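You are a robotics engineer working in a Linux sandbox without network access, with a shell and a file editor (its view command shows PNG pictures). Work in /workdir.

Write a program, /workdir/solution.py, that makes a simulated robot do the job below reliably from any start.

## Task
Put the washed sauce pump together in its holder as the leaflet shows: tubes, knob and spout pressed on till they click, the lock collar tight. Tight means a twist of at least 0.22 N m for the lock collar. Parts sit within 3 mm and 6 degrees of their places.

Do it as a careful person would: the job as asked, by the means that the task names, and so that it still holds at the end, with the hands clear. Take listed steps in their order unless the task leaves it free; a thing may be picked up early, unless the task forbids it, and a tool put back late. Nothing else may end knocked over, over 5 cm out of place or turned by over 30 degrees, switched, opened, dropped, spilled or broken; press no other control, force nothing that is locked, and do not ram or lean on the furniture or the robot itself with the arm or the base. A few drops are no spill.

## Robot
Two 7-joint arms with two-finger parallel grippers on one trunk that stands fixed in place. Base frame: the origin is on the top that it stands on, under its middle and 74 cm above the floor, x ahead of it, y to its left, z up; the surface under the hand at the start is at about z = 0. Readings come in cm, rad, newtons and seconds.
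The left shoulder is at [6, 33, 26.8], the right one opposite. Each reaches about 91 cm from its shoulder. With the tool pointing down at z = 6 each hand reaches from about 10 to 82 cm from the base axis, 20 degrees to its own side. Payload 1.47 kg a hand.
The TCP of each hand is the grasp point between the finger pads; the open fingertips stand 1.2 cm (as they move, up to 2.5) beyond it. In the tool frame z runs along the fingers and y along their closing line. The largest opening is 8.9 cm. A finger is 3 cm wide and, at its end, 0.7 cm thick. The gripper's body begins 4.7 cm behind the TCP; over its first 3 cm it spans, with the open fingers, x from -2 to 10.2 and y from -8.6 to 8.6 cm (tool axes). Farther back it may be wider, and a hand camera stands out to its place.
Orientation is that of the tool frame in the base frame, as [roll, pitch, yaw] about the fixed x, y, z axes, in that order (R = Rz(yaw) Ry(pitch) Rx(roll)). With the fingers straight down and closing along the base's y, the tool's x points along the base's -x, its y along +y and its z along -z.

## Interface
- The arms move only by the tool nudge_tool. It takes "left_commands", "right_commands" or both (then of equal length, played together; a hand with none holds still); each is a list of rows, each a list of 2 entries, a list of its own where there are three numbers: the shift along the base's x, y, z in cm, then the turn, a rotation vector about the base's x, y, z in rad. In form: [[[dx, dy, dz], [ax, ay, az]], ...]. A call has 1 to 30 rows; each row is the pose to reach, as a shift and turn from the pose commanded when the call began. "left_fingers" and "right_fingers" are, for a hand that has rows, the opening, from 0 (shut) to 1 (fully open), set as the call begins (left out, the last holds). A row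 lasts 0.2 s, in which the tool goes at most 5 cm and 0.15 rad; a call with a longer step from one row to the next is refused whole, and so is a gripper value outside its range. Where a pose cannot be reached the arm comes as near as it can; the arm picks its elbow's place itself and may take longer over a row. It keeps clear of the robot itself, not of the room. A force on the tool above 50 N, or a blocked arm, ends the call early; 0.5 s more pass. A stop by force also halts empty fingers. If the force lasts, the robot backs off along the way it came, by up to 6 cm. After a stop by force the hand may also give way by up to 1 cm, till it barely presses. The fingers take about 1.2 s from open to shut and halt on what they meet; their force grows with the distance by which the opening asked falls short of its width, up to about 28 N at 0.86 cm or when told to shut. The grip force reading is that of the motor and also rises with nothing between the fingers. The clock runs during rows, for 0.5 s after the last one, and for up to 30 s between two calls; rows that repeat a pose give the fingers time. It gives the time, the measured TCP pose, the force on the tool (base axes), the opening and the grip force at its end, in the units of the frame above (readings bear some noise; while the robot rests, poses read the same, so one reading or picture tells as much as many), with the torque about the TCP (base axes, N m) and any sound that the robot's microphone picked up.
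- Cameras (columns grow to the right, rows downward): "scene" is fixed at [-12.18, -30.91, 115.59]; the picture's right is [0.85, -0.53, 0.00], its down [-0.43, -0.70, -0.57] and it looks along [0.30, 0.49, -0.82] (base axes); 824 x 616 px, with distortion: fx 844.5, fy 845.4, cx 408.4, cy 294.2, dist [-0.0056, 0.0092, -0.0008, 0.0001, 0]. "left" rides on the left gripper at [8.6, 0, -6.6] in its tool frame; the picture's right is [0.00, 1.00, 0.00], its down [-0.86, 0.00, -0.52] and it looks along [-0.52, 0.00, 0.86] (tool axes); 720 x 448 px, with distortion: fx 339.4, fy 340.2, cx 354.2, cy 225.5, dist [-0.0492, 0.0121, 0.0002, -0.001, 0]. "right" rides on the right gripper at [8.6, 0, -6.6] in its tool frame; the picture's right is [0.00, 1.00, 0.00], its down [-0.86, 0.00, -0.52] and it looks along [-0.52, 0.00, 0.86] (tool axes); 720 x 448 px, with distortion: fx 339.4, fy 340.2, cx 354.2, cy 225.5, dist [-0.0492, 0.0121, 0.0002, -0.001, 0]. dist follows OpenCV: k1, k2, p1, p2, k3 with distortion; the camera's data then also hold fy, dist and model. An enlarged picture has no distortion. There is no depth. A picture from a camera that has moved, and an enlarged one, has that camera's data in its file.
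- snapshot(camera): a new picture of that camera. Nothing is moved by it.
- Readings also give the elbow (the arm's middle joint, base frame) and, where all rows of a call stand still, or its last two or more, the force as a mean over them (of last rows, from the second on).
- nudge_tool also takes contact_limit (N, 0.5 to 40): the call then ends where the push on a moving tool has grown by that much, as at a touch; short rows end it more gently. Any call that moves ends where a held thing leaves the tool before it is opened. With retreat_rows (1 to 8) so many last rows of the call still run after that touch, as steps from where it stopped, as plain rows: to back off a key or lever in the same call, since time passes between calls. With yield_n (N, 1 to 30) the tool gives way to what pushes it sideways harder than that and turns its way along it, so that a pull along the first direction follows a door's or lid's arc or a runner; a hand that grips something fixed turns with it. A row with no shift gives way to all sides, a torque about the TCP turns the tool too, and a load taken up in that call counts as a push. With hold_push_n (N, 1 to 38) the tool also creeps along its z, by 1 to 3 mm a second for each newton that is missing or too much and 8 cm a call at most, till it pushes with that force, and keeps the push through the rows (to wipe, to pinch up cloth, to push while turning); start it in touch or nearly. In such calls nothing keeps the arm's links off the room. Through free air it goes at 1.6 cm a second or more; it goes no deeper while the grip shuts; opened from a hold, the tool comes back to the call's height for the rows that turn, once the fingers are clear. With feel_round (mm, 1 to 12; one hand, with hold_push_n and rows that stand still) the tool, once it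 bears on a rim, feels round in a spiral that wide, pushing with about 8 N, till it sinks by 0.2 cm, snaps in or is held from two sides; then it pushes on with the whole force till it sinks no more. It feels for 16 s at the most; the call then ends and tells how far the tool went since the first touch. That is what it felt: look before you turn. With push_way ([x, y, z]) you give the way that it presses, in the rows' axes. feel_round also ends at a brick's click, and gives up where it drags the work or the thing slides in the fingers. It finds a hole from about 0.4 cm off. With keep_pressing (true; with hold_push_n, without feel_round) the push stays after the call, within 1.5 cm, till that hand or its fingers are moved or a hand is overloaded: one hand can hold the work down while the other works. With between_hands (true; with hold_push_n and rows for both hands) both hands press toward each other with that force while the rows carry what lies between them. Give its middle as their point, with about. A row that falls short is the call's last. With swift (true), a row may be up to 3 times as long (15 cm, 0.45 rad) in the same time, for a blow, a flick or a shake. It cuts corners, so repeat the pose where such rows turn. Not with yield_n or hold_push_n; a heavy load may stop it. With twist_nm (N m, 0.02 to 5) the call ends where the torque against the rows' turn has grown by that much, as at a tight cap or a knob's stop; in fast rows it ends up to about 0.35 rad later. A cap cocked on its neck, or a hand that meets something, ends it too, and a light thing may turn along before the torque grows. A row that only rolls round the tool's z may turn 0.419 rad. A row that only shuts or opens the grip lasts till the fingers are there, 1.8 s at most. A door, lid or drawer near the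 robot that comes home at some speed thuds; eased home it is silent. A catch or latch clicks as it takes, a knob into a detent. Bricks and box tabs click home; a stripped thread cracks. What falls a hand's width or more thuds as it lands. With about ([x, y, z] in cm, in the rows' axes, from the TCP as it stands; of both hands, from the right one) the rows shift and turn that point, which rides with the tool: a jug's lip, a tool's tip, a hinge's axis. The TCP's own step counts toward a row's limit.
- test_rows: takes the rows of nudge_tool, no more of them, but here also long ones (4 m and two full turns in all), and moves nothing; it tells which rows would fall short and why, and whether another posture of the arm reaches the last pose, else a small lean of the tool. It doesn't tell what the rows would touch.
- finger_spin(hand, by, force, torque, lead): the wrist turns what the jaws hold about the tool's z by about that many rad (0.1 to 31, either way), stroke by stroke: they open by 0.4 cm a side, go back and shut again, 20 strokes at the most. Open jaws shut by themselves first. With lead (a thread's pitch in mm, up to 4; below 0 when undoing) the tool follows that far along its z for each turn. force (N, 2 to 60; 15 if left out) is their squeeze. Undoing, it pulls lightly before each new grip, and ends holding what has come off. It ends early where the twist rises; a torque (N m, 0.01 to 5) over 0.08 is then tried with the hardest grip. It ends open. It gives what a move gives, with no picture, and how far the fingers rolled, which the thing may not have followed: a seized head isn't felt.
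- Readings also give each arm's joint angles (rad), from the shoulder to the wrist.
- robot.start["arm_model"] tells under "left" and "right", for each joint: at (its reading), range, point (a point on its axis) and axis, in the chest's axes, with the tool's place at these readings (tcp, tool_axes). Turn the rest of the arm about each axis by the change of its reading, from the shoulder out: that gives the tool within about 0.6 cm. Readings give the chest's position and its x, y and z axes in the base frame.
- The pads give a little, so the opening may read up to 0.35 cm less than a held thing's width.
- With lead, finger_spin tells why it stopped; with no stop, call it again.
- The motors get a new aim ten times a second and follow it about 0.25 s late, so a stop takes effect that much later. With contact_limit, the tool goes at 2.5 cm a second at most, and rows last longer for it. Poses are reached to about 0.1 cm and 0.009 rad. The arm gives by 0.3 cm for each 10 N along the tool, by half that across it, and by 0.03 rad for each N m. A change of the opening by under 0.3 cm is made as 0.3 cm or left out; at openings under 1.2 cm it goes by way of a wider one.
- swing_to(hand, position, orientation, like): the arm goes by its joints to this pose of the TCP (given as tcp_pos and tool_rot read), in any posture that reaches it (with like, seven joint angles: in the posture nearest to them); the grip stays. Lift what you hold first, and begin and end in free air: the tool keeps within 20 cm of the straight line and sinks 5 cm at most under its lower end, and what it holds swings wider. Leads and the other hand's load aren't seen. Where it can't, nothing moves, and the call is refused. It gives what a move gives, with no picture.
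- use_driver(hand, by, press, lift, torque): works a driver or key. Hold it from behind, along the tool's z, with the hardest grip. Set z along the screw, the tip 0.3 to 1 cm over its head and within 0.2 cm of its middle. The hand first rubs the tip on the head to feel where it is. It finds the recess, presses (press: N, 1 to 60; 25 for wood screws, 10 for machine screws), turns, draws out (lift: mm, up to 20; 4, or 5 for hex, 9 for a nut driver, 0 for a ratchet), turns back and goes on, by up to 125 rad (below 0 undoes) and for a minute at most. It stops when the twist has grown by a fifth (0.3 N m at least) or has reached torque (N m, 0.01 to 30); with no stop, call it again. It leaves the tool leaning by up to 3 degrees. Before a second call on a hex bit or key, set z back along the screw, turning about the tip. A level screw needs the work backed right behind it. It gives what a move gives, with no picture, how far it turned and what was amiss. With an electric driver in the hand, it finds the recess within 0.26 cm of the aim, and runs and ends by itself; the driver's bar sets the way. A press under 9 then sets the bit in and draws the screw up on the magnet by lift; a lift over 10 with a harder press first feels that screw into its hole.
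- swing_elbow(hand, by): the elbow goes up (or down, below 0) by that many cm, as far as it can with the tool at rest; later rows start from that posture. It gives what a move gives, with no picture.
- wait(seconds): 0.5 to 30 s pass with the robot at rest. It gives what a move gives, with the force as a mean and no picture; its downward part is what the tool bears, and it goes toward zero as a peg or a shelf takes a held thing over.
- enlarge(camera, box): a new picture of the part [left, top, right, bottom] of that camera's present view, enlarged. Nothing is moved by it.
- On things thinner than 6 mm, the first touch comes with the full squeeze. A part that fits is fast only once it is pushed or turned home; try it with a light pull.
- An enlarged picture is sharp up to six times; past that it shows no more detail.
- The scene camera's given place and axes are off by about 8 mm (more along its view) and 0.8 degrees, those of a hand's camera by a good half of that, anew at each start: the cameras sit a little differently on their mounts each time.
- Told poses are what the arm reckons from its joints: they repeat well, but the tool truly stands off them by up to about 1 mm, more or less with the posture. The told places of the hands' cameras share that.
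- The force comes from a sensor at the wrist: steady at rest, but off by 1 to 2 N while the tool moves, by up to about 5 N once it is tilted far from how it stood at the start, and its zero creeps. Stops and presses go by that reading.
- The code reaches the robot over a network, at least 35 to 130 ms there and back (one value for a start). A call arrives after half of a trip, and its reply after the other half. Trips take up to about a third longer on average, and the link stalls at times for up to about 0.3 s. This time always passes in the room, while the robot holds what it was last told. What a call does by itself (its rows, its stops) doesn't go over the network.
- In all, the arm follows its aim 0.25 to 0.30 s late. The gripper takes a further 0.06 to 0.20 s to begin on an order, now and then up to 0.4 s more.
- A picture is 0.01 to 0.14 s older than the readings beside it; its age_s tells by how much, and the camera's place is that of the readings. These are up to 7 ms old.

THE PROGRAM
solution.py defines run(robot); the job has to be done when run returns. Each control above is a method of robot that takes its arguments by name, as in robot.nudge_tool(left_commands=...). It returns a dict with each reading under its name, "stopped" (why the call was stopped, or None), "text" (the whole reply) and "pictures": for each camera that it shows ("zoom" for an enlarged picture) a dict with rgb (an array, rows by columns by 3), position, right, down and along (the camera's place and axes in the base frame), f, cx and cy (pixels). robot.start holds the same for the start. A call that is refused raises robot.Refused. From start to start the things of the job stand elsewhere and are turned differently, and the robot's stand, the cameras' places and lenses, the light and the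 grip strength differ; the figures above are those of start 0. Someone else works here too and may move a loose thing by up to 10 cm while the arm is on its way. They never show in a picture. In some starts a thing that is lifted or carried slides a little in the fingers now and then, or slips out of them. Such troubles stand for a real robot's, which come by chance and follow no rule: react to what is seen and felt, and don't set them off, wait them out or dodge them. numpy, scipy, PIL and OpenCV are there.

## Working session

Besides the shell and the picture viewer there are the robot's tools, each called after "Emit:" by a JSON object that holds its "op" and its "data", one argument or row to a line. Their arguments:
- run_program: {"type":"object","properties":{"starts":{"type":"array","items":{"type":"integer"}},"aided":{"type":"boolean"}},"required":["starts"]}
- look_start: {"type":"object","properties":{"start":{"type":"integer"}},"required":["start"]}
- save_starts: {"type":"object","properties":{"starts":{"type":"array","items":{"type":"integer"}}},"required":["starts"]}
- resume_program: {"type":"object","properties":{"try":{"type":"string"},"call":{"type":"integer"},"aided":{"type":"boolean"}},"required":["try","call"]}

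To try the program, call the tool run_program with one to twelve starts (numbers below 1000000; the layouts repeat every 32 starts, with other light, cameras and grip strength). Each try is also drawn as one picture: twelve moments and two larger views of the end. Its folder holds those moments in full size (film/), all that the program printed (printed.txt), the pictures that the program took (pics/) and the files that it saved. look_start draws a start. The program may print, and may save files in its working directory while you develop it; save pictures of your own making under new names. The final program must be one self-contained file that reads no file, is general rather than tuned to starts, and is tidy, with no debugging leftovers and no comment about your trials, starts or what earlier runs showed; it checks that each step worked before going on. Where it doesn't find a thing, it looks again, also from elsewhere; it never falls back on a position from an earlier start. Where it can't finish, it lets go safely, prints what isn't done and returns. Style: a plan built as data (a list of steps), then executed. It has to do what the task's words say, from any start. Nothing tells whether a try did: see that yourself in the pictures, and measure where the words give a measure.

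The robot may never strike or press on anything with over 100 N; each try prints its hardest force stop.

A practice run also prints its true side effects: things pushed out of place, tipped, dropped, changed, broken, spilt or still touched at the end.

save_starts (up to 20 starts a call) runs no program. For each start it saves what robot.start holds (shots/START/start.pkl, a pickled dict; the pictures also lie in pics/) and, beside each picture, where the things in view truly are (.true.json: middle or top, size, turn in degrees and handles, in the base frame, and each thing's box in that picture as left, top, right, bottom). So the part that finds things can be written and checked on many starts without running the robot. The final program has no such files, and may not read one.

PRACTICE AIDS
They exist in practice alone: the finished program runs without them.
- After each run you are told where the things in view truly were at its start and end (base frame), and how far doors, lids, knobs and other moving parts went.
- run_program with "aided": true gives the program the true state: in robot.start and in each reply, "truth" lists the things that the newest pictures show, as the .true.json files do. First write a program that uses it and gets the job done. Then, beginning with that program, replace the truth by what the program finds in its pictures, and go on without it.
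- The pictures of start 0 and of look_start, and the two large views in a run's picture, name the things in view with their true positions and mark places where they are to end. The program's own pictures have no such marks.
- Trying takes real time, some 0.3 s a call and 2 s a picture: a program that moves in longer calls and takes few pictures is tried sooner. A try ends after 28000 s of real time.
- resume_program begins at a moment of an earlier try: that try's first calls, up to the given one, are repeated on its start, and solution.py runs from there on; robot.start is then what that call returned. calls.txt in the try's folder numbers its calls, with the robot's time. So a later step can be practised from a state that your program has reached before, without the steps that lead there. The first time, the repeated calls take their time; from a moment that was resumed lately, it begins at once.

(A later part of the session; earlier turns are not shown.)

```bash
cd /workdir && sed -n 261,520p src/f_handling.py
```

```text
    def good_places(self, part, grasp):
        """The free places, first those from which the part is easy to take for building in or for standing up."""
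        obstacles, poor = self.scene.things(without=part) + self.scene.pump(), []
        for place in itertools.islice(self.free_places(part, grasp), 30):
            moved = Thing(part.kind, place)
            cost = self.cheapest(moved, is_upright(moved), obstacles) - EASY * (not is_upright(moved))
            if cost < EASY:
                yield place
            else:
                poor.append((cost, place))
        yield from (place for _, place in sorted(poor, key=lambda option: option[0]))

    def lookout(self, tool, opening, relief):
        """A pose drawn back from a grasp, from which the hand's camera sees the part."""
        hand, above = Hand(opening), shifted(tool, 2.5 * UP)
        for rise in (0, 2, 4, 6):
            lookout = shifted(above, rise * UP - 4 * tool[:3, 2])
            way = pose(np.linspace(above[:3, 3], lookout[:3, 3], 8)[1:], tool[:3, :3])
            if hand.clears(relief, way, 0.2).all():
                return lookout
        return shifted(tool, 6.5 * UP)

    def is_handy(self, name):
        """Whether a part stands upright and can be taken as it is built in, beside the pump as it will then be."""
        scene, part = self.scene, self.scene.parts[name]
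        if not is_upright(part) or scene.lying_on(part) or scene.crowds_the_foot(part):
            return False
        others = scene.things(without=part)
        cost = self.cheapest(part, True, others + scene.pump(before=name))
        return cost < EASY or cost < self.cheapest(part, False, others) + 0.5

    def neighbours(self, part, waiting):
        """The names of the loose parts near this one, the nearest first."""
        apart = {name: np.linalg.norm(self.scene.parts[name].middle - part.middle) - self.scene.parts[name].shape.reach
                 for name in self.scene.loose() if name not in waiting}
        return sorted((name for name in apart if apart[name] < part.shape.reach + 8), key=apart.get)

    def in_the_way(self, part, waiting):
        """The names of the loose parts that keep the gripper from this one."""
        near = {name: self.scene.parts[name] for name in self.neighbours(part, waiting)}
        fixed = [thing for thing in self.scene.things(without=part) if thing not in near.values()]
        for _, grasp in self.grasps(part, False, fixed):
            hand, tools = Hand(grasp.opening), (part.T @ grasp.T)[None]
            return [name for name in near if not hand.clears(Relief([near[name]]), tools, 0.6)[0]]
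        return []

    # -- moves

    def approach(self, part, fitting):
        """Goes to the lookout of the best grasp that works, and gives that grasp or None."""
        relief, tried = Relief(self.scene.things()), []
        for _, grasp in itertools.islice(self.grasps(part, fitting, self.scene.things(without=part)), 400):
            tool = part.T @ grasp.T
            if len(tried) < 15 and not any(alike(tool, other) for other in tried):
                tried.append(tool)
                if ((fitting or next(self.free_places(part, grasp), None) is not None)
                        and self.arm.go(self.lookout(tool, grasp.opening, relief), relief,
                                        [shifted(tool, 2.5 * UP), tool], EMPTY_FLOOR, grasp.opening)):
                    return grasp
        return None

    def take(self, name, fitting):
        """Takes a part up, as it is built in or to move it; False if there is no grasp for it."""
        arm, scene, part = self.arm, self.scene, self.scene.parts[name]
        grasp = self.approach(part, fitting)
        if not grasp:
            return False
        self.failed.append(part.T @ grasp.T)
        scene.look_closely(name)
        tool = part.T @ grasp.T
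        if not arm.move(shifted(tool, 2.5 * UP), contact_limit=4):
            arm.settle(shifted(tool, 2.5 * UP))
            arm.sink(tool, 0.4, 4)
        reached = np.linalg.norm(arm.tool[:3, 3] - tool[:3, 3]) < 0.3
        if reached:
            arm.fingers(grasp.width - SQUEEZE)
        if not reached or abs(arm.width - grasp.width) > 0.3:
            arm.fingers(grasp.opening)
            arm.rise(3)
            scene.lose(name)
            raise Trouble(f"the fingers did not {'shut on' if reached else 'reach'} the {part.kind}")
        self.failed.pop()
        self.note_held(name, grasp.T)
        if fitting:
            scene.measure_load(scene.picture(arm.held.points(1.0)), [0.3, 0.12, 0.02, 0.005, 0.01, 0.05])
        arm.rise(2.5)
        return True

    def note_held(self, name, grasp):
        """Notes a part as being in the hand, squared up between the fingers as in the grasp (a pose in its frame)."""
        arm, part = self.arm, self.scene.parts.pop(name)
        held = inverse(arm.tool) @ part.T
        held[:3, :3] = rotation([1, 0, 1] * turn_between(held, inverse(grasp))) @ held[:3, :3]
        held[1, 3] = inverse(grasp)[1, 3]
        if part.kind == "ball":
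            held = pose(Thing("ball", held).middle * [1, 0, 1], downward(0.0)) @ pose(-part.shape.middle)
        arm.load, arm.load_width, self.holding = Thing(part.kind, held), arm.width, name
        del self.scene.unfound[name]

    def go_over_cup(self, ball):
        """Takes the fingers' corners over the cup, with the ball between them; False if that cannot be done."""
        arm, scene, relief = self.arm, self.scene, Relief(self.scene.things())
        rim = apply(scene.station.T, CUP)[0]
        tools = cup_pinches(rim)
        tools = tools[Hand(CUP_OPENINGS[0]).clears(relief, tools, 0.4)]
        costs = 10 * np.abs(np.cross(tools[:, :3, 1], ball.middle - rim)[:, 2]).clip(0.15) - 5 * tools[:, 2, 0]
        options = self.reachable(zip(costs, tools), lambda tool: shifted(tool, -1.5 * UP), relief)
        for _, tool in itertools.islice(options, 10):
            if arm.go(shifted(tool, 4 * UP), relief, [shifted(tool, -1.5 * UP)], 0.0, 4.0):
                view, station = scene.picture(rim + 2 * circle(2, 1)), Thing("station", scene.station.T)
                fit(station, [view], [0.2, 0.2, 0, 0, 0, 0], 0.3, scene.parts.values(), pivot=rim)
                fit(ball, [view], [0.5, 0.5, 0, 0, 0, 0], 0.5, [station])
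                over = shifted(tool, (station.T - scene.station.T)[:3, 3])
                arm.fingers(CUP_OPENINGS[0])
                arm.move(over)
                arm.settle(over)
                return True
        return False

    def fish_out(self, name):
        """Takes a ball up from the rack's cup, which is too narrow for more than the fingers' corners.

        Each time that the fingers shut over the ball they roll it toward the cup's middle, where they can take it."""
        arm, ball = self.arm, self.scene.parts[name]
        ball.T = pose((*ball.middle[:2], RACK))
        arm.rise(EMPTY_FLOOR - arm.aim[2, 3])
        for _ in range(8):
            if not self.go_over_cup(ball):
                return False
            arm.tare()
            arm.sink(shifted(arm.aim, -1.6 * UP), 0.15, 2)
            for opening in (*CUP_OPENINGS[1:], 0.2):
                arm.push(3.5, 0.8, 0.1)
                arm.fingers(opening)
            arm.sink(shifted(arm.aim, 2.5 * UP), 0.25, 20)
            if arm.width > 0.9:
                ball.T = pose((*apply(self.scene.station.T, CUP)[0, :2], RACK + 2.5))
                self.note_held(name, inverse(ball.T) @ arm.tool)
                return True
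        self.scene.lose(name)
        raise Trouble("the fingers did not get the ball out of the cup")

    def let_go(self, gap):
        """Opens the fingers by so much a side."""
        arm = self.arm
        self.scene.parts[self.holding] = arm.held
        arm.load = self.holding = None
        arm.fingers(arm.load_width + 2 * gap)

    def set_down(self):
        """Sets the part in the hand down on a free spot."""
        arm, scene, name = self.arm, self.scene, self.holding
        grasp, relief = Grasp(inverse(arm.load.T), arm.width, arm.width), Relief(scene.things())
        lift = landings(arm.load.kind, grasp.T[None], grasp.width)[2][0]
        for place in itertools.islice(self.good_places(arm.held, grasp), 8):
            tool = shifted(place @ grasp.T, lift * UP)
            if arm.go(shifted(tool, 1.5 * UP), relief, [tool]):
                break
        else:
            raise Trouble(f"no free place was found for the {arm.load.kind}")
        scene.measure_load(scene.picture(arm.held.points(1.0)), [0.15, 0.05, 0.3, 0.01, 0.08, 0.02])
        tool = shifted(place @ inverse(arm.load.T), lift * UP)
        arm.move(shifted(tool, 1.2 * UP))
        arm.sink(shifted(tool, -0.8 * UP), 0.2, 2.5)
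        self.let_go(0.8)
        scene.parts[name].T = place
        lookout = self.lookout(arm.aim, arm.width, Relief(scene.things()))
        arm.travel(arm.line(arm.aim, shifted(arm.aim, 2.5 * UP), lookout))
        scene.look_closely(name)

    def shove(self, name):
        """Pushes a part along the table with the shut fingers; False if there is no room for that."""
        arm, scene = self.arm, self.scene
        for _, (start, end) in itertools.islice(self.shoves(scene.parts[name]), 12):
            if arm.go(shifted(start, 4 * UP), Relief(scene.things()), [start, end], EMPTY_FLOOR, 0.0):
                if not arm.sink(start, 0.4, 4):
                    arm.sink(end, 0.3, 7)
                    arm.move(shifted(arm.aim, 0.5 * unit((start - end)[:3, 3])))
                arm.rise(4)
                scene.lose(name)
                return True
        return False

    def work_with(self, arm):
        """Parks the other arm and brings this one out, with its camera fitted."""
        scene = self.scene
        if not self.rig.other(arm).park():
            raise Trouble(f"the {self.rig.other(arm).side} arm could not be parked")
        self.rig.working = arm
        if arm.parked:
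            arm.parked = False
            arm.swing(arm.present_polar(), Relief(scene.things()))
            if not arm.calibrated and (views := scene.tour(SURVEY)):
                scene.fit_mount(views)

    def move_aside(self, name, waiting=()):
        """Moves a part to a free spot and stands it up there.

        Where no grasp fits, it makes room, has the right arm do it, or pushes the part."""
        scene, part = self.scene, self.scene.parts[name]
        blockers = [other for other in scene.lying_on(part) if other not in waiting]
        if not blockers and (self.fish_out(name) if scene.lies_in_cup(part) else self.take(name, False)):
            return self.set_down()
        blockers = blockers or self.in_the_way(part, (name, *waiting))
        if not blockers and self.suits_right_arm(part):
            self.work_with(self.rig.right)
            self.move_aside(name, waiting)
            return self.work_with(self.rig.left)
        if not blockers and not self.shove(name):
            blockers = self.neighbours(part, (name, *waiting))
            if not blockers:
                raise Trouble(f"no grasp was found for the {part.kind}")
        return self.move_aside(blockers[0], (*waiting, name)) if blockers else None

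    def locate(self, name):
        """Makes sure that the table is known and this part is found on it."""
        scene = self.scene
        if scene.stale:
            scene.take_stock(scene.tour(SURVEY))
        if name not in scene.parts and "cover" in scene.loose() and scene.parts["cover"].middle[2] > 0.6:
            self.move_aside("cover")
            scene.take_stock(scene.tour(SURVEY))
        if name not in scene.parts:
            scene.take_stock(scene.tour(SECOND_SURVEY))
        if name not in scene.parts:
            scene.stale = True
            raise Trouble(f"the {kind_of(name)} was not found")

    def make_handy(self, name):
        for _ in range(6):
            self.locate(name)
            if self.is_handy(name):
                return
            self.move_aside(name)
        raise Trouble(f"the {kind_of(name)} could not be laid ready")

    def empty_hand(self):
        """After a trouble: notes a part that has left the fingers, or sets down one that is still in them."""
        arm = self.arm
        if arm.load_gone:
            self.scene.lose(self.holding)
            arm.load = self.holding = None
            arm.rise(3)
        elif arm.load:
            self.set_down()
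```

```bash
cd /workdir && cat src/g_building.py src/h_plan.py
```

```text
# ---------------------------------------------------------------- building

WORK_YAW = -np.pi / 2       # parts are built in with the hand's camera on this side of the station
TRIES = 8
# What is added to the aim (x, y in the station's frame) at each try to set a part on.
NUDGES = ((0, 0), (0, 0), (0, 0.15), (0, 0), (0, -0.15), (0.15, 0), (0, 0), (-0.15, 0))
# How far each guide may stand aside at its lower end, and how far it may lean.
PLAY = {"foot": (0.2, 0.004), "barrel": (0.15, 0.02), "tube": (0.15, 0.02), "plunger": (0.15, 0.04)}
HARDEST = 47.0              # N: the hardest press
FLANGED = ("barrel", "tube")        # the parts that the fingertips press by a flange
INNER = ("ball", "spring", "plunger")       # the parts that go into their guide, not over it
ASKEW = (0.055, 0.085)      # so far the spout may point aside: as it is put on, and after it has been turned
STROKE = 0.9                # the hand turns the collar from so far on one side of WORK_YAW to the other
LAST_STROKE = 0.3           # the same for the strokes that tighten it
# N m: the twist at which the collar begins to seat, the least that is accepted, and the one aimed at.
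SNUG, ENOUGH, TIGHT = 0.11, 0.27, 0.33


@dataclass(frozen=True)
class Step:
    """A step of the job.  Heights are those of the part over its seat."""
    part: str
    action: str             # the method of Builder that does it
    onto: tuple = ()        # what guides the part on its way down, each with the height at which they meet
    home: float = 0.0       # below this height it is on, and may be let go or pressed or screwed home
    peek: tuple = (0, 0, 0)     # how far aside (in tool axes) it is held while its place is looked at
    firm: float = 9.0       # N: so hard it may be pushed on a rim to slide in
    rests_on: str = ""      # a hidden part that it must be felt to come down on

    def __str__(self):
        return f"{self.action.replace('_', ' ')} ({self.part})"

    @property
    def clear(self):
        """The height from which the part is lowered."""
        return self.onto[0][1] + 3


class Builder:
    """Carries out the steps of the plan."""

    def __init__(self, robot):
        self.rig = Rig(robot)
        self.scene = Scene(self.rig)
        self.handler = Handler(self.scene)
        self.done, self.misses = set(), Counter()
        self.trim = np.zeros(3)     # what is added to the aim while a part is lowered

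    @property
    def arm(self):
        return self.rig.working

    def has_done(self, step):
        return step in self.done and (step.part in self.scene.built or not step.onto)

    def carry_out(self, step):
        """Tries a step; False if it has not worked."""
        self.done.discard(step)
        try:
            self.handler.empty_hand()
            if self.arm is self.rig.right:
                self.handler.work_with(self.rig.left)
            getattr(self, step.action)(step)
            self.done.add(step)
        except Trouble as trouble:
            print(f"{step}: {trouble}")
        return step in self.done

    def withdraw(self):
        """Lets go of anything that is still held, and lifts the hand clear."""
        arm = self.arm
        for action in (self.handler.empty_hand, self.put_down_here, lambda: arm.fingers(arm.width + 0.8),
                       lambda: arm.rise(GATE - arm.tool[2, 3])):
            try:
                action()
            except Trouble as trouble:
                print(f"withdraw: {trouble}")

    def put_down_here(self):
        if self.arm.load and not self.arm.load_gone:
            self.arm.sink(shifted(self.arm.aim, -(self.arm.held.points(0.5)[:, 2].min() + 0.5) * UP), 0.3, 3)
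            self.handler.let_go(0.8)
        self.arm.load = None

    # -- getting ready

    def survey(self, _):
        """Parks the right hand, and finds the holder, the rack, the leaflet and the parts."""
        scene = self.scene
        found = scene.find_station()
        self.rig.right.park()
        if not found:
            self.arm.go(turned(shifted(self.arm.aim, 2 * UP), 0.5 * UP, self.arm.aim[:3, 3]), Relief([]), floor=GATE)
            raise Trouble("the holder was not seen")
        views = scene.tour(SURVEY)
        if len(views) < 4 or not scene.calibrate(views):
            raise Trouble("the holder does not fit the pictures")
        scene.take_stock(views)

    def clear_foot(self, _):
        """Moves away what lies on the foot or stands too near it."""
        scene = self.scene
        for name in WANTED:
            for _ in range(TRIES):
                self.handler.locate(name)
                if not scene.crowds_the_foot(scene.parts[name]):
                    break
                self.handler.move_aside(name)
            else:
                raise Trouble(f"the {kind_of(name)} could not be moved away")

    def lay_ready(self, step):
        self.handler.make_handy(step.part)

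    # -- bringing a part to its place

    def height(self, step):
        return self.arm.held.T[2, 3] - self.scene.seat(step.part)[2, 3]

    def tool_for(self, step, height):
        """The tool pose at which the part in the hand stands upright so far over its seat."""
        seat, load = shifted(self.scene.seat(step.part), height * UP), self.arm.load
        if load.kind not in KEYED:
            seat[:3, :3] = self.scene.foot.T[:3, :3] @ spin(azimuth(downward(WORK_YAW) @ load.T[:3, 0]))
        return seat @ inverse(load.T)

    def aside(self, name, z):
        """How far from its place a guide stands at a height over the table."""
        if name == "foot":
            return np.zeros(3)
        part = self.scene.parts[name]
        along = min(z - part.T[2, 3], part.shape.solids[-1].high[2])
        return (part.T[:3, 3] + along * part.T[:3, 2] - self.scene.seat(name)[:3, 3]) * [1, 1, 0]

    def way(self, step, height):
        """The tool pose at which the part in the hand is in line with its guides, so far over its seat."""
        scene, tool = self.scene, self.tool_for(step, height)
        (first, _), (last, mouth) = step.onto[0], step.onto[-1]
        a, b = (self.aside(name, scene.seat(step.part)[2, 3] + height) for name in (first, last))
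        share = ramp(height - mouth, 0.3, 1.5)
        if first != last:
            p, q = (scene.seat(name)[:3, 3] * [1, 1, 0] for name in (first, last))
            tool = turned(tool, np.cross(q - p, b - a) / ((q - p) @ (q - p) + 0.01), share * p + (1 - share) * q)
        return shifted(tool, share * a + (1 - share) * b + self.trim)

    def measure_guide(self, name, view):
        """Fits the foot or a part that is built in to a picture."""
        scene, (shift, tilt) = self.scene, PLAY[name]
        thing = scene.foot if name == "foot" else scene.parts[name]
        seen, others = Thing(thing.kind, thing.T), [*scene.things(without=thing), self.arm.held]
        slack = [shift, shift, 0.01, tilt, tilt, 0.01]
        if fit(seen, [view], slack, shift + 8 * tilt, others, pivot=thing.T[:3, 3]) > 0.3:
            thing.T = pose(seen.T[:3, 3] * [1, 1, 0], spin(azimuth(seen.T[:3, 0]))) if name == "foot" else seen.T

    def line_up(self, step):
        """Brings the part over its place by a picture of both."""
        arm, scene = self.arm, self.scene
        over = self.tool_for(step, step.clear)
        peek = over @ pose(step.peek)
        if np.linalg.norm((arm.aim - over)[:2, 3]) < 1 and np.linalg.norm(turn_between(arm.aim, over)) < 0.2:
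            arm.travel(arm.line(arm.aim, shifted(arm.aim, (peek - arm.aim)[2, 3] * UP), peek))
        elif not arm.go(peek, Relief(scene.things()), [over, self.tool_for(step, 0)]):
            raise Trouble("the arm found no way to the pump")
        rims = [scene.seat(step.part if name == "foot" else name)[:3, 3] * [1, 1, 0] + 2 * circle(2, 1)
                + (scene.seat(step.part)[2, 3] + mouth - 1.5) * UP for name, mouth in step.onto]
        view = scene.picture(arm.held.points(1.0), *rims)
        if not (scene.measure_load(view, [0.05, 0.03, 0.4, 0.005, 0.02, 0.02])
                or scene.measure_load(view, [0.5, 0.05, 0.8, 0.01, 0.15, 0.1])):
            raise Trouble(f"the {arm.load.kind} does not sit in the fingers as it should")
        for name, _ in step.onto:
            self.measure_guide(name, view)
        start = self.way(step, step.clear - 0.2)
        arm.travel(arm.line(arm.aim, shifted(start, (arm.aim - start)[2, 3] * UP), start))
        arm.tare()

    def clicked(self):
        """Whether a snap was heard since the part was taken."""
        return any("snap" in sound for sound in self.rig.heard)

    def off_the_rim(self, step):
        """The way that leads a part off the rim on which it stands, as the torque tells where the two touch."""
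        arm, scene = self.arm, self.scene
        guide, _ = min(step.onto, key=lambda met: abs(met[1] - self.height(step)))
        axis, z = scene.seat(step.part if guide == "foot" else guide)[:3, 3], arm.held.T[2, 3]
        lever = ((z - arm.tool[2, 3]) * arm.force + 100 * np.cross(UP, arm.torque)) / max(arm.force[2], 1)
        way = unit((arm.tool[:3, 3] + lever - axis - self.aside(guide, z)) * [1, 1, 0])
        return -way if arm.load.kind in INNER else way

    def lower(self, step, end):
        """Lowers the part along its way to the height end or to where it rests; False if it stays on a rim."""
        arm, rims = self.arm, 0
        nudge, stops = self.trim.copy(), [mouth + over for _, mouth in step.onto for over in (1.9, 1.1, 0.45)] + [end]
        for _ in range(len(stops) + 14):
            stop = next((stop for stop in stops if stop < self.height(step) - 0.25), end)
            path = [self.way(step, height) for height in steps(self.height(step), stop, 0.25)[1:]]
            if not arm.run(path, contact_limit=3):
                if stop == end:
                    return True
                self.trim += ((arm.aim @ arm.load.T - arm.held.T)[:3, 3] + nudge - self.trim) * [0.6, 0.6, 0]
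                continue
            touch = arm.tool[:3, 3]
            if self.height(step) > step.home:
                arm.push(step.firm, 0.25, 0.12)
            if self.height(step) <= step.home:
                return True
            stuck = arm.tool[2, 3] > touch[2] - 0.15
            given = 0.12 * self.off_the_rim(step) if stuck else (arm.tool[:3, 3] - touch) * [1, 1, 0]
            nudge, self.trim, rims = nudge + given, self.trim + given, rims + stuck
            if rims > 3 or np.linalg.norm(nudge) > 0.45:
                break
            if stuck:
                arm.move(self.way(step, self.height(step) + 0.9))
        return False

    def set_on(self, step, end=-0.8):
        """Takes the part and brings it down onto its place, unless it is there already."""
        arm, scene = self.arm, self.scene
        if step.part in scene.built:
            return None
        self.handler.make_handy(step.part)
        if not self.handler.take(step.part, True):
            self.handler.move_aside(step.part)
            raise Trouble("the arm found no way to the part")
        self.rig.heard.clear()
        try:
            for _ in range(3):
                self.trim = scene.foot.T[:3, :2] @ NUDGES[self.misses[step] % len(NUDGES)]
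                self.line_up(step)
                if self.lower(step, end):
                    return None
                self.misses[step] += 1
            raise Trouble("it would not go on")
        except Trouble:
            if np.linalg.norm((arm.held.T - scene.seat(step.part))[:2, 3]) > 1:
                raise
            if not arm.load_gone:
                self.lift_off(step)
                raise
        self.leave(step)
        return self.check(step, step.home)

    def lift_off(self, step):
        self.arm.rise(step.clear - step.peek[2] - self.height(step))

    def let_go(self, step, gap):
        """Opens the fingers, and notes the part as standing on its place."""
        if self.arm.load:
            place, seat = self.arm.held.T[:2, 3], self.scene.seat(step.part)
            if step.action != "drop_in":
                seat[:2, 3] = place
            self.handler.let_go(gap)
            self.scene.parts[step.part].T = seat
            self.scene.built.add(step.part)

    def leave(self, step):
        """Lets go of the part on its place, and lifts the hand over the pump."""
        self.let_go(step, 0.6)
        top = max(self.scene.parts[name].points(0.5)[:, 2].max() for name in self.scene.built)
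        self.arm.rise(max(top, 6) + 4 - self.arm.aim[2, 3])

    def seen(self, step, high=0.0):
        """Whether pictures show a part on its place, or no more than `high` over it; notes how it sits."""
        arm, scene, part = self.arm, self.scene, self.scene.parts[step.part]
        place = part.T
        for turn, slack in ((STROKE, 0.15), (-2 * STROKE, 0.3), (0, 0.5)):
            view = scene.picture(part.points(1.0))
            for height in np.arange(0, high + 0.1, 0.4):
                part.T = shifted(place, height * UP)
                fit_swivelled(part, [view], slack * np.array([1, 1, 0.13, 0.07, 0.07, 0.2]), slack + 0.05,
                              scene.things(without=part))
                score, sight = scene.shown(part, [view])
                part.T = shifted(part.T, -height * UP) if score > 0.4 else place
                if score > 0.4 or sight < 0.18:
                    return True
            arm.travel(arm.line(arm.aim, turned(shifted(arm.aim, 1.5 * UP), turn * UP, arm.aim[:3, 3])))
        return False

    def check(self, step, high=0.0):
        if not self.seen(step, high):
            self.scene.lose(step.part)
            raise Trouble("it is not seen on its place")

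    # -- the ways to build a part in

    def drop_in(self, step):
        """Holds the part into its place as far as the fingers allow, and lets it go."""
        self.set_on(step, end=step.home - 0.1)
        self.leave(step)
        self.check(step)

    def slide_on(self, step):
        """Slides the part down its guides till it rests."""
        self.set_on(step)
        if self.arm.load and self.height(step) < -0.55 and step.rests_on:
            self.lift_off(step)
            self.scene.lose(step.rests_on)
            raise Trouble(f"the {step.rests_on} was not felt under it")
        if self.arm.load and self.height(step) > 0.15:
            self.arm.push(8, self.height(step), 0.15)
            self.arm.relax()
        self.leave(step)
        self.check(step)

    def press_on(self, step):
        """Presses a part home till it clicks: in the grip as hard as that holds, and else from on top."""
        self.set_on(step)
        if self.arm.load and not self.clicked():
            self.arm.push(HARDEST if step.part in FLANGED else 12, 2.0, 0.2)
            self.arm.relax()
        self.leave(step)
        if not self.clicked():
            self.press_from_above(step)
        if not self.clicked():
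            self.check(step, step.home)
            raise Trouble("it did not click")
        self.seen(step)

    def press_from_above(self, step):
        """Presses on a part's top with the fingertips."""
        arm, part, opening = self.arm, self.scene.parts[step.part], 2.6 * (step.part == "barrel")
        top = pose(apply(part.T, part.shape.solids[0].high[2] * UP[None])[0] + tip(opening) * UP,
                   self.scene.foot.T[:3, :3] @ downward(WORK_YAW))
        over = shifted(top, (step.home + 0.6) * UP)
        arm.fingers(opening)
        arm.travel(arm.line(arm.aim, shifted(top, (arm.aim - top)[2, 3] * UP), over))
        arm.settle(over)
        arm.tare()
        arm.sink(shifted(arm.aim, -(step.home + 1.1) * UP), 0.2, 3)
        arm.push(HARDEST, 2.0, 0.2)
        arm.relax()
        self.leave(step)
        arm.fingers(5)

    def askew(self, step):
        """By how much a part that is built in is seen to be turned from how the leaflet shows it."""
        if not self.seen(step):
            raise Trouble("it is not seen on its place")
        return wrap(azimuth(self.scene.parts[step.part].T[:3, 0]) - azimuth(self.scene.seat(step.part)[:3, 0]))

    def swivel(self, step):
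        """Turns a part that is built in about its own axis, until it points the right way."""
        arm, seat = self.arm, self.scene.seat(step.part)
        (width, (grasp,), _), = grasp_tables(step.part, True)
        for allowed in np.linspace(*ASKEW, 6):
            askew = self.askew(step)
            if abs(askew) < allowed:
                return
            grip = turned(seat @ grasp, askew * UP, seat[:3, 3])
            arm.fingers(width + 1.2)
            arm.travel(arm.line(arm.aim, shifted(grip, (arm.aim - grip)[2, 3] * UP)))
            if not arm.sink(grip, 0.4, 4):
                arm.fingers(width - SQUEEZE)
                arm.run([turned(grip, turn * UP, seat[:3, 3]) for turn in steps(0, -askew, 0.015)[1:]], twist_nm=0.2)
                arm.fingers(width + 1.2)
            self.leave(step)
        raise Trouble("it does not point the right way")

    def screw_on(self, step):
        """Sets the collar on the thread and turns it, stroke by stroke, until it is tight."""
        arm = self.arm
        self.set_on(step)
        if arm.load:
            arm.push(2.0, 0.3, 0.1)
            self.turn(apply(arm.tool, arm.load.T[None, :3, 3] * [1, 0, 1])[0], STROKE, 0.05)
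            self.let_go(step, 0.4)
        else:
            arm.fingers(FITTING["collar"][0] + 1.6)
        tight = self.wind(step)
        self.leave(step)
        if not tight:
            self.check(step, step.home)
            raise Trouble("it did not get tight")

    def wind(self, step):
        """Turns the collar in long strokes while it runs freely, then in short ones; whether it has got tight."""
        arm, width, seat = self.arm, FITTING["collar"][0], self.scene.seat(step.part)[:3, 3]
        snug, twists = False, []
        for _ in range(28):
            yaw = WORK_YAW + (LAST_STROKE if snug else STROKE)
            grip = pose(seat + 2.9 * UP, self.scene.foot.T[:3, :3] @ downward(yaw))
            arm.travel(arm.line(arm.aim, shifted(grip, (arm.aim - grip)[2, 3] * UP), grip))
            arm.tare()
            arm.fingers(width - SQUEEZE)
            if abs(arm.width - width) > 0.4:
                arm.fingers(width + 0.8)
                return False
            if snug:
                twists.append(self.tighten(seat))
                snug = twists[-1] > SNUG + 0.03
            else:
                snug = self.turn(seat, 2 * STROKE, 0.12) or arm.torque[2] > SNUG
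            arm.fingers(width + 0.8)
            if max(twists, default=0) > TIGHT or sum(twist > ENOUGH for twist in twists) > 1:
                return True
        return False

    def turn(self, axis, angle, drop):
        """Turns the hand clockwise about the upright through a point; gives the reason if it was stopped."""
        arm = self.arm
        return arm.run([shifted(turned(arm.aim, -part * angle * UP, axis), -part * drop * UP)
                        for part in steps(0, 1, 0.061 / angle)[1:]], twist_nm=SNUG + 0.02)

    def tighten(self, axis):
        """Turns the hand on in small steps until the collar is tight; gives the greatest twist."""
        arm, greatest = self.arm, 0.0
        for _ in range(round(2 * LAST_STROKE / 0.025)):
            stopped = arm.run([turned(arm.aim, -part * 0.025 * UP, axis) for part in (0.5, 1)])
            greatest = max(greatest, arm.torque[2])
            if stopped or greatest > TIGHT:
                break
        return greatest


# ---------------------------------------------------------------- the job

PLAN = [
    Step("the table", "survey"),
    Step("the foot", "clear_foot"),
    Step("ball 1", "drop_in", onto=(("foot", 1.45),), home=1.5),
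    Step("ball 2", "drop_in", onto=(("foot", 1.45),), home=1.5),
    *(Step(name, "lay_ready") for name in ("cover", "barrel", "plunger", "spring", "tube", "collar", "ring 1", "ring 2",
                                           "knob", "spout")),
    Step("barrel", "press_on", onto=(("foot", 1.5),), home=1.2, peek=(-1.5, 0, 0)),
    Step("tube", "press_on", onto=(("foot", 1.5),), home=1.2, peek=(0, 3, 0)),
    Step("spring", "drop_in", onto=(("barrel", 8.4),), home=5.5, firm=2.0),
    Step("plunger", "slide_on", onto=(("barrel", 3.9),), home=2.0, firm=5.0, rests_on="spring"),
    Step("cover", "slide_on", onto=(("tube", 4.1), ("barrel", 2.0)), home=1.0, peek=(-5, 0, -3)),
    Step("collar", "screw_on", onto=(("plunger", 5.9), ("barrel", 1.1)), home=0.95, peek=(-1, 0, -1)),
    Step("ring 1", "slide_on", onto=(("plunger", 5.6),), home=2.0),
    Step("ring 2", "slide_on", onto=(("plunger", 4.4),), home=2.0),
    Step("knob", "press_on", onto=(("plunger", 1.15),), home=0.7),
    Step("spout", "press_on", onto=(("tube", 1.35),), home=0.8, peek=(0, 3.5, 0)),
    Step("spout", "swivel"),
]


def run(robot):
    builder, troubles = Builder(robot), Counter()
    while (left := [step for step in PLAN if not builder.has_done(step)]) and troubles[left[0]] < TRIES:
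        troubles[left[0]] += not builder.carry_out(left[0])
    builder.withdraw()
    print("not done: " + ", ".join(map(str, left)) if left else "the pump is put together")
```

```bash
cd /workdir && cat dev/x4.py; cat dev/x.sh; cat dev/build.sh; cat dev/resume.py; cat dev/harness.py
```

```text
def run(robot):
    B=restore(robot,'039_start207',281,upto=('tube','press_on'),load=False)
    sc,arm=B.scene,B.arm; step=next(s for s in PLAN if s.part=='barrel' and s.onto)
    home=arm.aim.copy()
    def measure(tag):
        arm.fingers(5.6); arm.move(home)
        part=Thing('barrel',sc.seat('barrel')); v=sc.picture(part.points(1.0))
        for _ in range(3): fit(part,[v],[0.1,0.1,0.02,0.06,0.06,0.01],0.3,sc.things(without=sc.parts['barrel']),pivot=part.T[:3,3])
        log('MEASURE',tag,part.T[:3,3],np.degrees(part.T[:2,2])); where(B,tag)
    measure('first')
    seat=sc.seat('barrel'); grip=pose(seat[:3,3]+(8.0+tip(3.6))*UP,sc.foot.T[:3,:3]@downward(WORK_YAW))
    for dy in (-0.3,-0.6,0.4):
        arm.move(shifted(grip,[0,0.15,3])); arm.sink(shifted(grip,[0,0.15,0]),0.4,4); arm.fingers(2.6); g=arm.aim.copy()
        for k in steps(0,dy,0.1)[1:]:
            arm.run([turned(g,[-k/8.5,0,0],seat[:3,3]+0.7*UP)]*3)
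        arm.fingers(5.0); arm.rise(3)
        measure(f'after dy {dy}')
    B.press_from_above(step); B.arm.push(0,0,1)
    measure('after press')
# build solution.py for an experiment: bash dev/x.sh file.py
cd /workdir; cat src/[a-z]_*.py dev/harness.py dev/resume.py $1 > solution.py; python -m py_compile solution.py
cd /workdir; cat src/[a-z]_*.py dev/harness.py > solution.py; python -m py_compile solution.py && python -m pyflakes solution.py 2>/dev/null | grep -v redefinition | head

# ======== resume harness
import sys; sys.path.insert(0,'/workdir/dev')
from rec import stream,unpack
def restore(robot,d,call,upto=None,load=True):
    """Builder as at the last picture before `call` of run directory d; steps before `upto` (part, action) count as done."""
    d='/workdir/runs/'+d; first=unpack(next(stream(d+'/replies.pkl')))
    st=[x for x in stream(d+'/states.pkl') if x['n']<=call][-1]
    now=robot.start; robot.start=first
    B=Builder(Spy(robot)); sc=B.scene
    B.rig.call('wait',seconds=0.5); B.arm.aim=B.arm.tool; B.rig.right.aim=B.rig.right.tool; B.rig.right.parked=B.rig.left.calibrated=True
    sc.station,sc.foot=Thing('station',st['station']),Thing('foot',st['foot']); sc.leaflets=[Thing('leaflet',T) for T in st['leaflets']]
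    sc.parts={k:Thing(*p) for k,p in st['parts'].items()}; sc.built=set(st['built']); sc.arm.mount_error[:]=st['mount_error']
    if load and st['load']:
        B.arm.load=Thing(*st['load']); B.arm.load_width=B.arm.width
        B.handler.holding=next(n for n in WANTED if n not in sc.parts and kind_of(n)==st['load'][0])
    if upto: B.done=set(itertools.takewhile(lambda s:(s.part,s.action)!=upto,PLAN))
    return B
def go_on(B,until=None):
    troubles=Counter()
    while (left := [step for step in PLAN if not B.has_done(step)]) and troubles[left[0]] < TRIES and left[0].part!=until:
        troubles[left[0]] += not B.carry_out(left[0])
    if not until: B.withdraw()
    print('left',[s.part for s in left])
def where(B,tag='',names=('barrel','cover','collar','tube','plunger','foot','knob','spout'),camera='left'):
    r=B.rig.call('snapshot',camera=camera)
    log('  TRUTH',tag,' | '.join(f"{NAMES[x['name']]} {x['centre']} y{x['yaw']:.0f} t{x['tilt']}" for x in r['truth'] if NAMES.get(x['name']) in names and np.linalg.norm((x['centre']-B.scene.foot.T[:3,3])[:2])<7))


# ======== dev harness
import pickle,time,traceback
np.set_printoptions(precision=2,suppress=True,linewidth=200)
NAMES={'valve ball':'ball','return spring':'spring','plunger':'plunger','pump cover':'cover','portion ring':'ring','outlet tube':'tube','lock collar':'collar','red knob':'knob','swivel spout':'spout','pump barrel':'barrel','valve foot':'foot'}
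DEV=dict(log='log.txt',truth=[],spy=None)
def log(*a):
    with open(DEV['log'],'a') as f: print(*a,file=f)
def _pack(r):
    r=dict(r)
    if r.get('pictures'): r['pictures']={n:{**p,'rgb':cv2.imencode('.png',p['rgb'])[1]} for n,p in r['pictures'].items()}
    return r
class Spy:
    def __init__(s,robot,record=True):
        s.r=robot; s.start=robot.start; s.Refused=robot.Refused; s.n=0; DEV['spy']=s
        s.out=open('replies.pkl','wb') if record else None
        if s.out: pickle.dump(_pack(robot.start),s.out)
    def __getattr__(s,name):
        def f(**k):
            s.n+=1
            try: r=getattr(s.r,name)(**k)
            except s.r.Refused as e:
                if s.out: pickle.dump((name,str(e)),s.out); s.out.flush()
                log(s.n,name,'REFUSED',str(e)[:200]); raise
            if s.out: pickle.dump((name,_pack(r)),s.out); s.out.flush()
            if r.get('truth'): DEV['truth']=r['truth']
            h='right' if 'right_commands' in k or k.get('hand')=='right' else 'left'
            opt=' '.join(f"{a.split('_')[-1]}={round(b,2) if isinstance(b,float) else b}" for a,b in k.items() if 'commands' not in a and a not in('position','orientation','like','hand'))
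            if name=='wait': pass
            elif h+'_tcp_pos' in r:
                extra={a:str(b)[:80] for a,b in r.items() if a not in('stopped','text','t','truth','pictures','chest position','chest axes') and not a.startswith(('left_','right_')) and 'joints allow' not in a and 'so far' not in a and 'stopped in' not in a}
                st=(r['stopped'] or '').replace('the force on the tool changed by as much as was asked','touch').replace('stopped in ','').replace(' (left hand)','').split(';')[0][:70]
                log(s.n,f"t{r['t']:.0f}",name[:2]+h[0],len(k.get(h+'_commands',())),opt,'p',*r[h+'_tcp_pos'],'r',*r[h+'_tool_rot'],'F',*r[h+'_force'],'M',*r[h+'_wrist_torque'],'w',r[h+'_grip_width'],st,extra or '')
            elif name=='test_rows':
                if 'every row' not in r['text']: log(s.n,'test',h,r['text'][:200].replace('\n',' '))
            else: log(s.n,name,opt)
            return r
        return f
def _vs(thing):
    c=[t for t in DEV['truth'] if NAMES.get(t['name'])==thing.kind]
    s=f"{thing.middle} lean {np.degrees(lean(thing.T)):.1f}"
    if not c: return s
    t=min(c,key=lambda t:np.linalg.norm(t['centre']-thing.middle))
    return s+f" err {thing.middle-t['centre']} tilt {t['tilt']}"
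def _wrap(owner,name,after):
    old=getattr(owner,name)
    def new(*a,**k):
        r=old(*a,**k); after(r,*a,**k); return r
    setattr(owner,name,new)
_search,_fit=search,fit
def search(kind,*a):
    DEV['quiet']=True; th,sc=_search(kind,*a); DEV['quiet']=False
    log('  SEARCH',kind,f'{sc:.2f}',th and _vs(th)); return th,sc
def fit(thing,views,slack,*a,**k):
    T0=thing.T; m0=thing.middle; q=_fit(thing,views,slack,*a,**k)
    if len(views)==1 and np.any(slack): log('  fit',thing.kind,f'q {q:.2f} moved',thing.middle-m0,np.degrees(turn_between(T0,thing.T)).round(1),'at',_vs(thing))
    return q
_wrap(Scene,'shown',lambda r,s,p,v:log('  shown',p.kind,f'{r[0]:.2f} sight {r[1]:.2f} views {len(v)}'))
_wrap(Scene,'calibrate',lambda r,s,v:log('  CALIB',r,len(v),s.station.T[:3,3],s.arm.mount_error[:3,3],len(s.leaflets)))
_wrap(Handler,'approach',lambda r,s,p,fit_:log('  APPROACH',p.kind,fit_,r and f'w {r.width:.1f} open {r.opening:.1f} tilt {np.degrees(np.pi-lean(p.T@r.T)):.0f}'))
_wrap(Builder,'lower',lambda r,s,st,*a:log('  LOWER',st.part,r,f'height {s.height(st):.2f}','held',s.arm.held.T[:2,3],'trim',s.trim))
_wrap(Builder,'line_up',lambda r,s,st:log('  LINEUP',st.part,s.trim,'held',s.arm.held.T[:3,3],'targets',*[(s.way(st,m+.3)@s.arm.load.T)[:2,3] for _,m in st.onto],'load y',round(s.arm.load.T[1,3],2)))
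_carry=Builder.carry_out
def _carry_out(s,step):
    DEV['step']=step.action+' '+step.part; log(f'== {step.action} {step.part} call {DEV["spy"].n} cpu {time.process_time():.0f}'); return _carry(s,step)
Builder.carry_out=_carry_out
_print=print
def print(*a,**k):
    if 'file' in k: return _print(*a,**k)
    log('!!',*a); _print(*a)
_run=run
def run(robot):
    try: _run(Spy(robot))
    except Exception: log('CRASH',traceback.format_exc()); raise
    log(f'END cpu {time.process_time():.0f}')
def _dump(view,s,*a,**k):
    with open(DEV.get('states','states.pkl'),'ab') as f:
        pickle.dump(dict(n=DEV['spy'].n,parts={n:(p.kind,p.T) for n,p in s.parts.items()},built=set(s.built),station=s.station.T,foot=s.foot.T,leaflets=[l.T for l in s.leaflets],
                         load=s.arm.load and (s.arm.load.kind,s.arm.load.T),mount_error=s.arm.mount_error.copy(),step=DEV.get('step'),aim=s.arm.aim),f)
_wrap(Scene,'picture',_dump)
_tool_for=Builder.tool_for
def _skew(s,step,height):   # TEST: put the spout on askew
    T=_tool_for(s,step,height)
    return turned(T,0.15*UP,s.scene.seat(step.part)[:3,3]) if step.part=='spout' and SKEW else T
Builder.tool_for=_skew
SKEW=False
_wrap(Builder,'off_the_rim',lambda r,s,st:log('  RIM',st.part,r[:2],f'height {s.height(st):.2f}','held',s.arm.held.T[:2,3]))
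_wrap(Scene,'fit_mount',lambda r,s,v:log('  MOUNT',s.arm.side,s.arm.calibrated,len(v),r[:3,3],s.arm.mount_error[:3,3]))
```

```bash
cd /workdir && cat dev/plantest.py; cat dev/carry.py; ls dev; ls runs | tail -20
```

```text
exec(open('/workdir/dev/vis.py').read())
def scene_for(s):
    d=rundir(s); R=FakeRobot(d); B=Builder(R); sc=B.scene
    f=pickle.load(open(f'/workdir/dev/found/{s}.pkl','rb'))
    if 'readings' not in f:
        f['readings']={k:v for k,v in pics(d)[-1]['readings'].items() if k!='pictures'}; pickle.dump(f,open(f'/workdir/dev/found/{s}.pkl','wb'))
    B.rig.readings.update(f['readings']); B.arm.aim=B.arm.tool; B.rig.readings['right_joint angles']=PARKED
    sc.station,sc.foot=Thing('station',f['station']),Thing('foot',f['station']); sc.leaflets=[Thing('leaflet',f['leaflet'])]
    sc.parts={n:Thing(*p) for n,p in f['parts'].items()}
    return B
def simulate(B,label,verbose=True):
    sc,H=B.scene,B.handler; out=[]; t0=time.time(); st={}
    def take(name,fitting):
        part=sc.parts[name]
        for c,g in itertools.islice(H.grasps(part,False,sc.things(without=part)),40):
            rel=Relief(sc.things()); tool=part.T@g.T
            if B.arm.approaches(np.array([H.lookout(tool,g.opening,rel),shifted(tool,2.5*UP)]),rel)[0].max()==np.inf: continue
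            pl=next(H.good_places(part,g),None)
            if pl is not None:
                out.append(f"{name} {np.degrees(lean(part.T)):.0f}>{np.degrees(lean(pl)):.0f} c{c:.1f} g{(g.opening-g.width)/2:.1f} t{np.degrees(np.pi-lean(part.T@g.T)):.0f}/{np.degrees(np.pi-lean(pl@g.T)):.0f}"+(f' w{g.width}' if g.width!=FITTING[part.kind][0] else ''))
                part.T=pl; return True
        out.append(f'({name} none)'); return False
    H.take=take; H.set_down=lambda:None; H.locate=lambda n:None
    for step in PLAN[1:]:
        try:
            if step.action=='clear_foot': B.clear_foot(step); continue
            H.make_handy(step.part)
            if step.onto: sc.parts[step.part].T=sc.seat(step.part); sc.built.add(step.part)
            elif step.part==PLAN[[p.action for p in PLAN].index('press_on')-1].part: out.append('#')
        except (Trouble,KeyError) as e: out.append(f'**{e}**'); break
    bad='**' in ''.join(out)
    print(label,f'{time.time()-t0:.0f}s',' | '.join(out) if verbose or bad else len(out)-1,flush=True); return bad
if __name__=='__main__':
    for s in sys.argv[1:]: simulate(scene_for(int(s)),s)
"""how high and how long parts are carried: python dev/carry.py DIR..."""
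import sys,re
for d in sys.argv[1:]:
    L=open(d+'/log.txt').read().splitlines(); held=False; step=''; out=[]; sw=0; n=0; slips=0
    for l in L:
        if l.startswith('=='): step=l.split(' call')[0][3:]
        if 'APPROACH' in l and 'None' not in l: kind=l.split()[1]; fit=l.split()[2]; w=float(l.split()[4]); n+=1; held=(kind,fit,w)
        m=re.match(r'\d+ t\d+ swl.* w ([\d.]+)',l)
        if m and held and abs(float(m.group(1))-held[2])<0.3: out.append(held[0]+('*' if held[1]=='True' else ''))
        if 'left the fingers' in l: slips+=1
    print(d[-12:],'carries',n,'slips',slips,'swings with load',out)
__pycache__
armfit.py
ba0.pkl
ba0.py
base0.py
build.sh
carry.py
chk.py
collect.py
data.py
dims.py
drops.py
e1.py
e2.py
e3.py
e4.py
e5.py
edit.py
fin.py
findall.sh
findtest.py
found
harness.py
lib.py
m0.png
m1.png
m2.png
meas.py
meas2.py
mech.py
montage.py
plantest.py
proto.py
rec.py
res1.py
resume.py
rim.py
scores.py
slips.py
spoutyaw.py
src_020
src_030
src_031_pre
src_039
sttest.py
sum.py
surv.py
synth.py
t1.py
td1.py
tilts.py
topdown.py
truthscene.py
tw.py
v1.py
v2.py
vis.py
x.sh
x1.py
x2.py
x3.py
x4.py
031_start200
031_start201
032_start197
033_start197
034_start200
035_start200
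036_start200
037_start200
038_start200
039_start202
039_start203
039_start204
039_start205
039_start206
039_start207
039_start208
039_start209
039_start210
039_start229
040_start207
```

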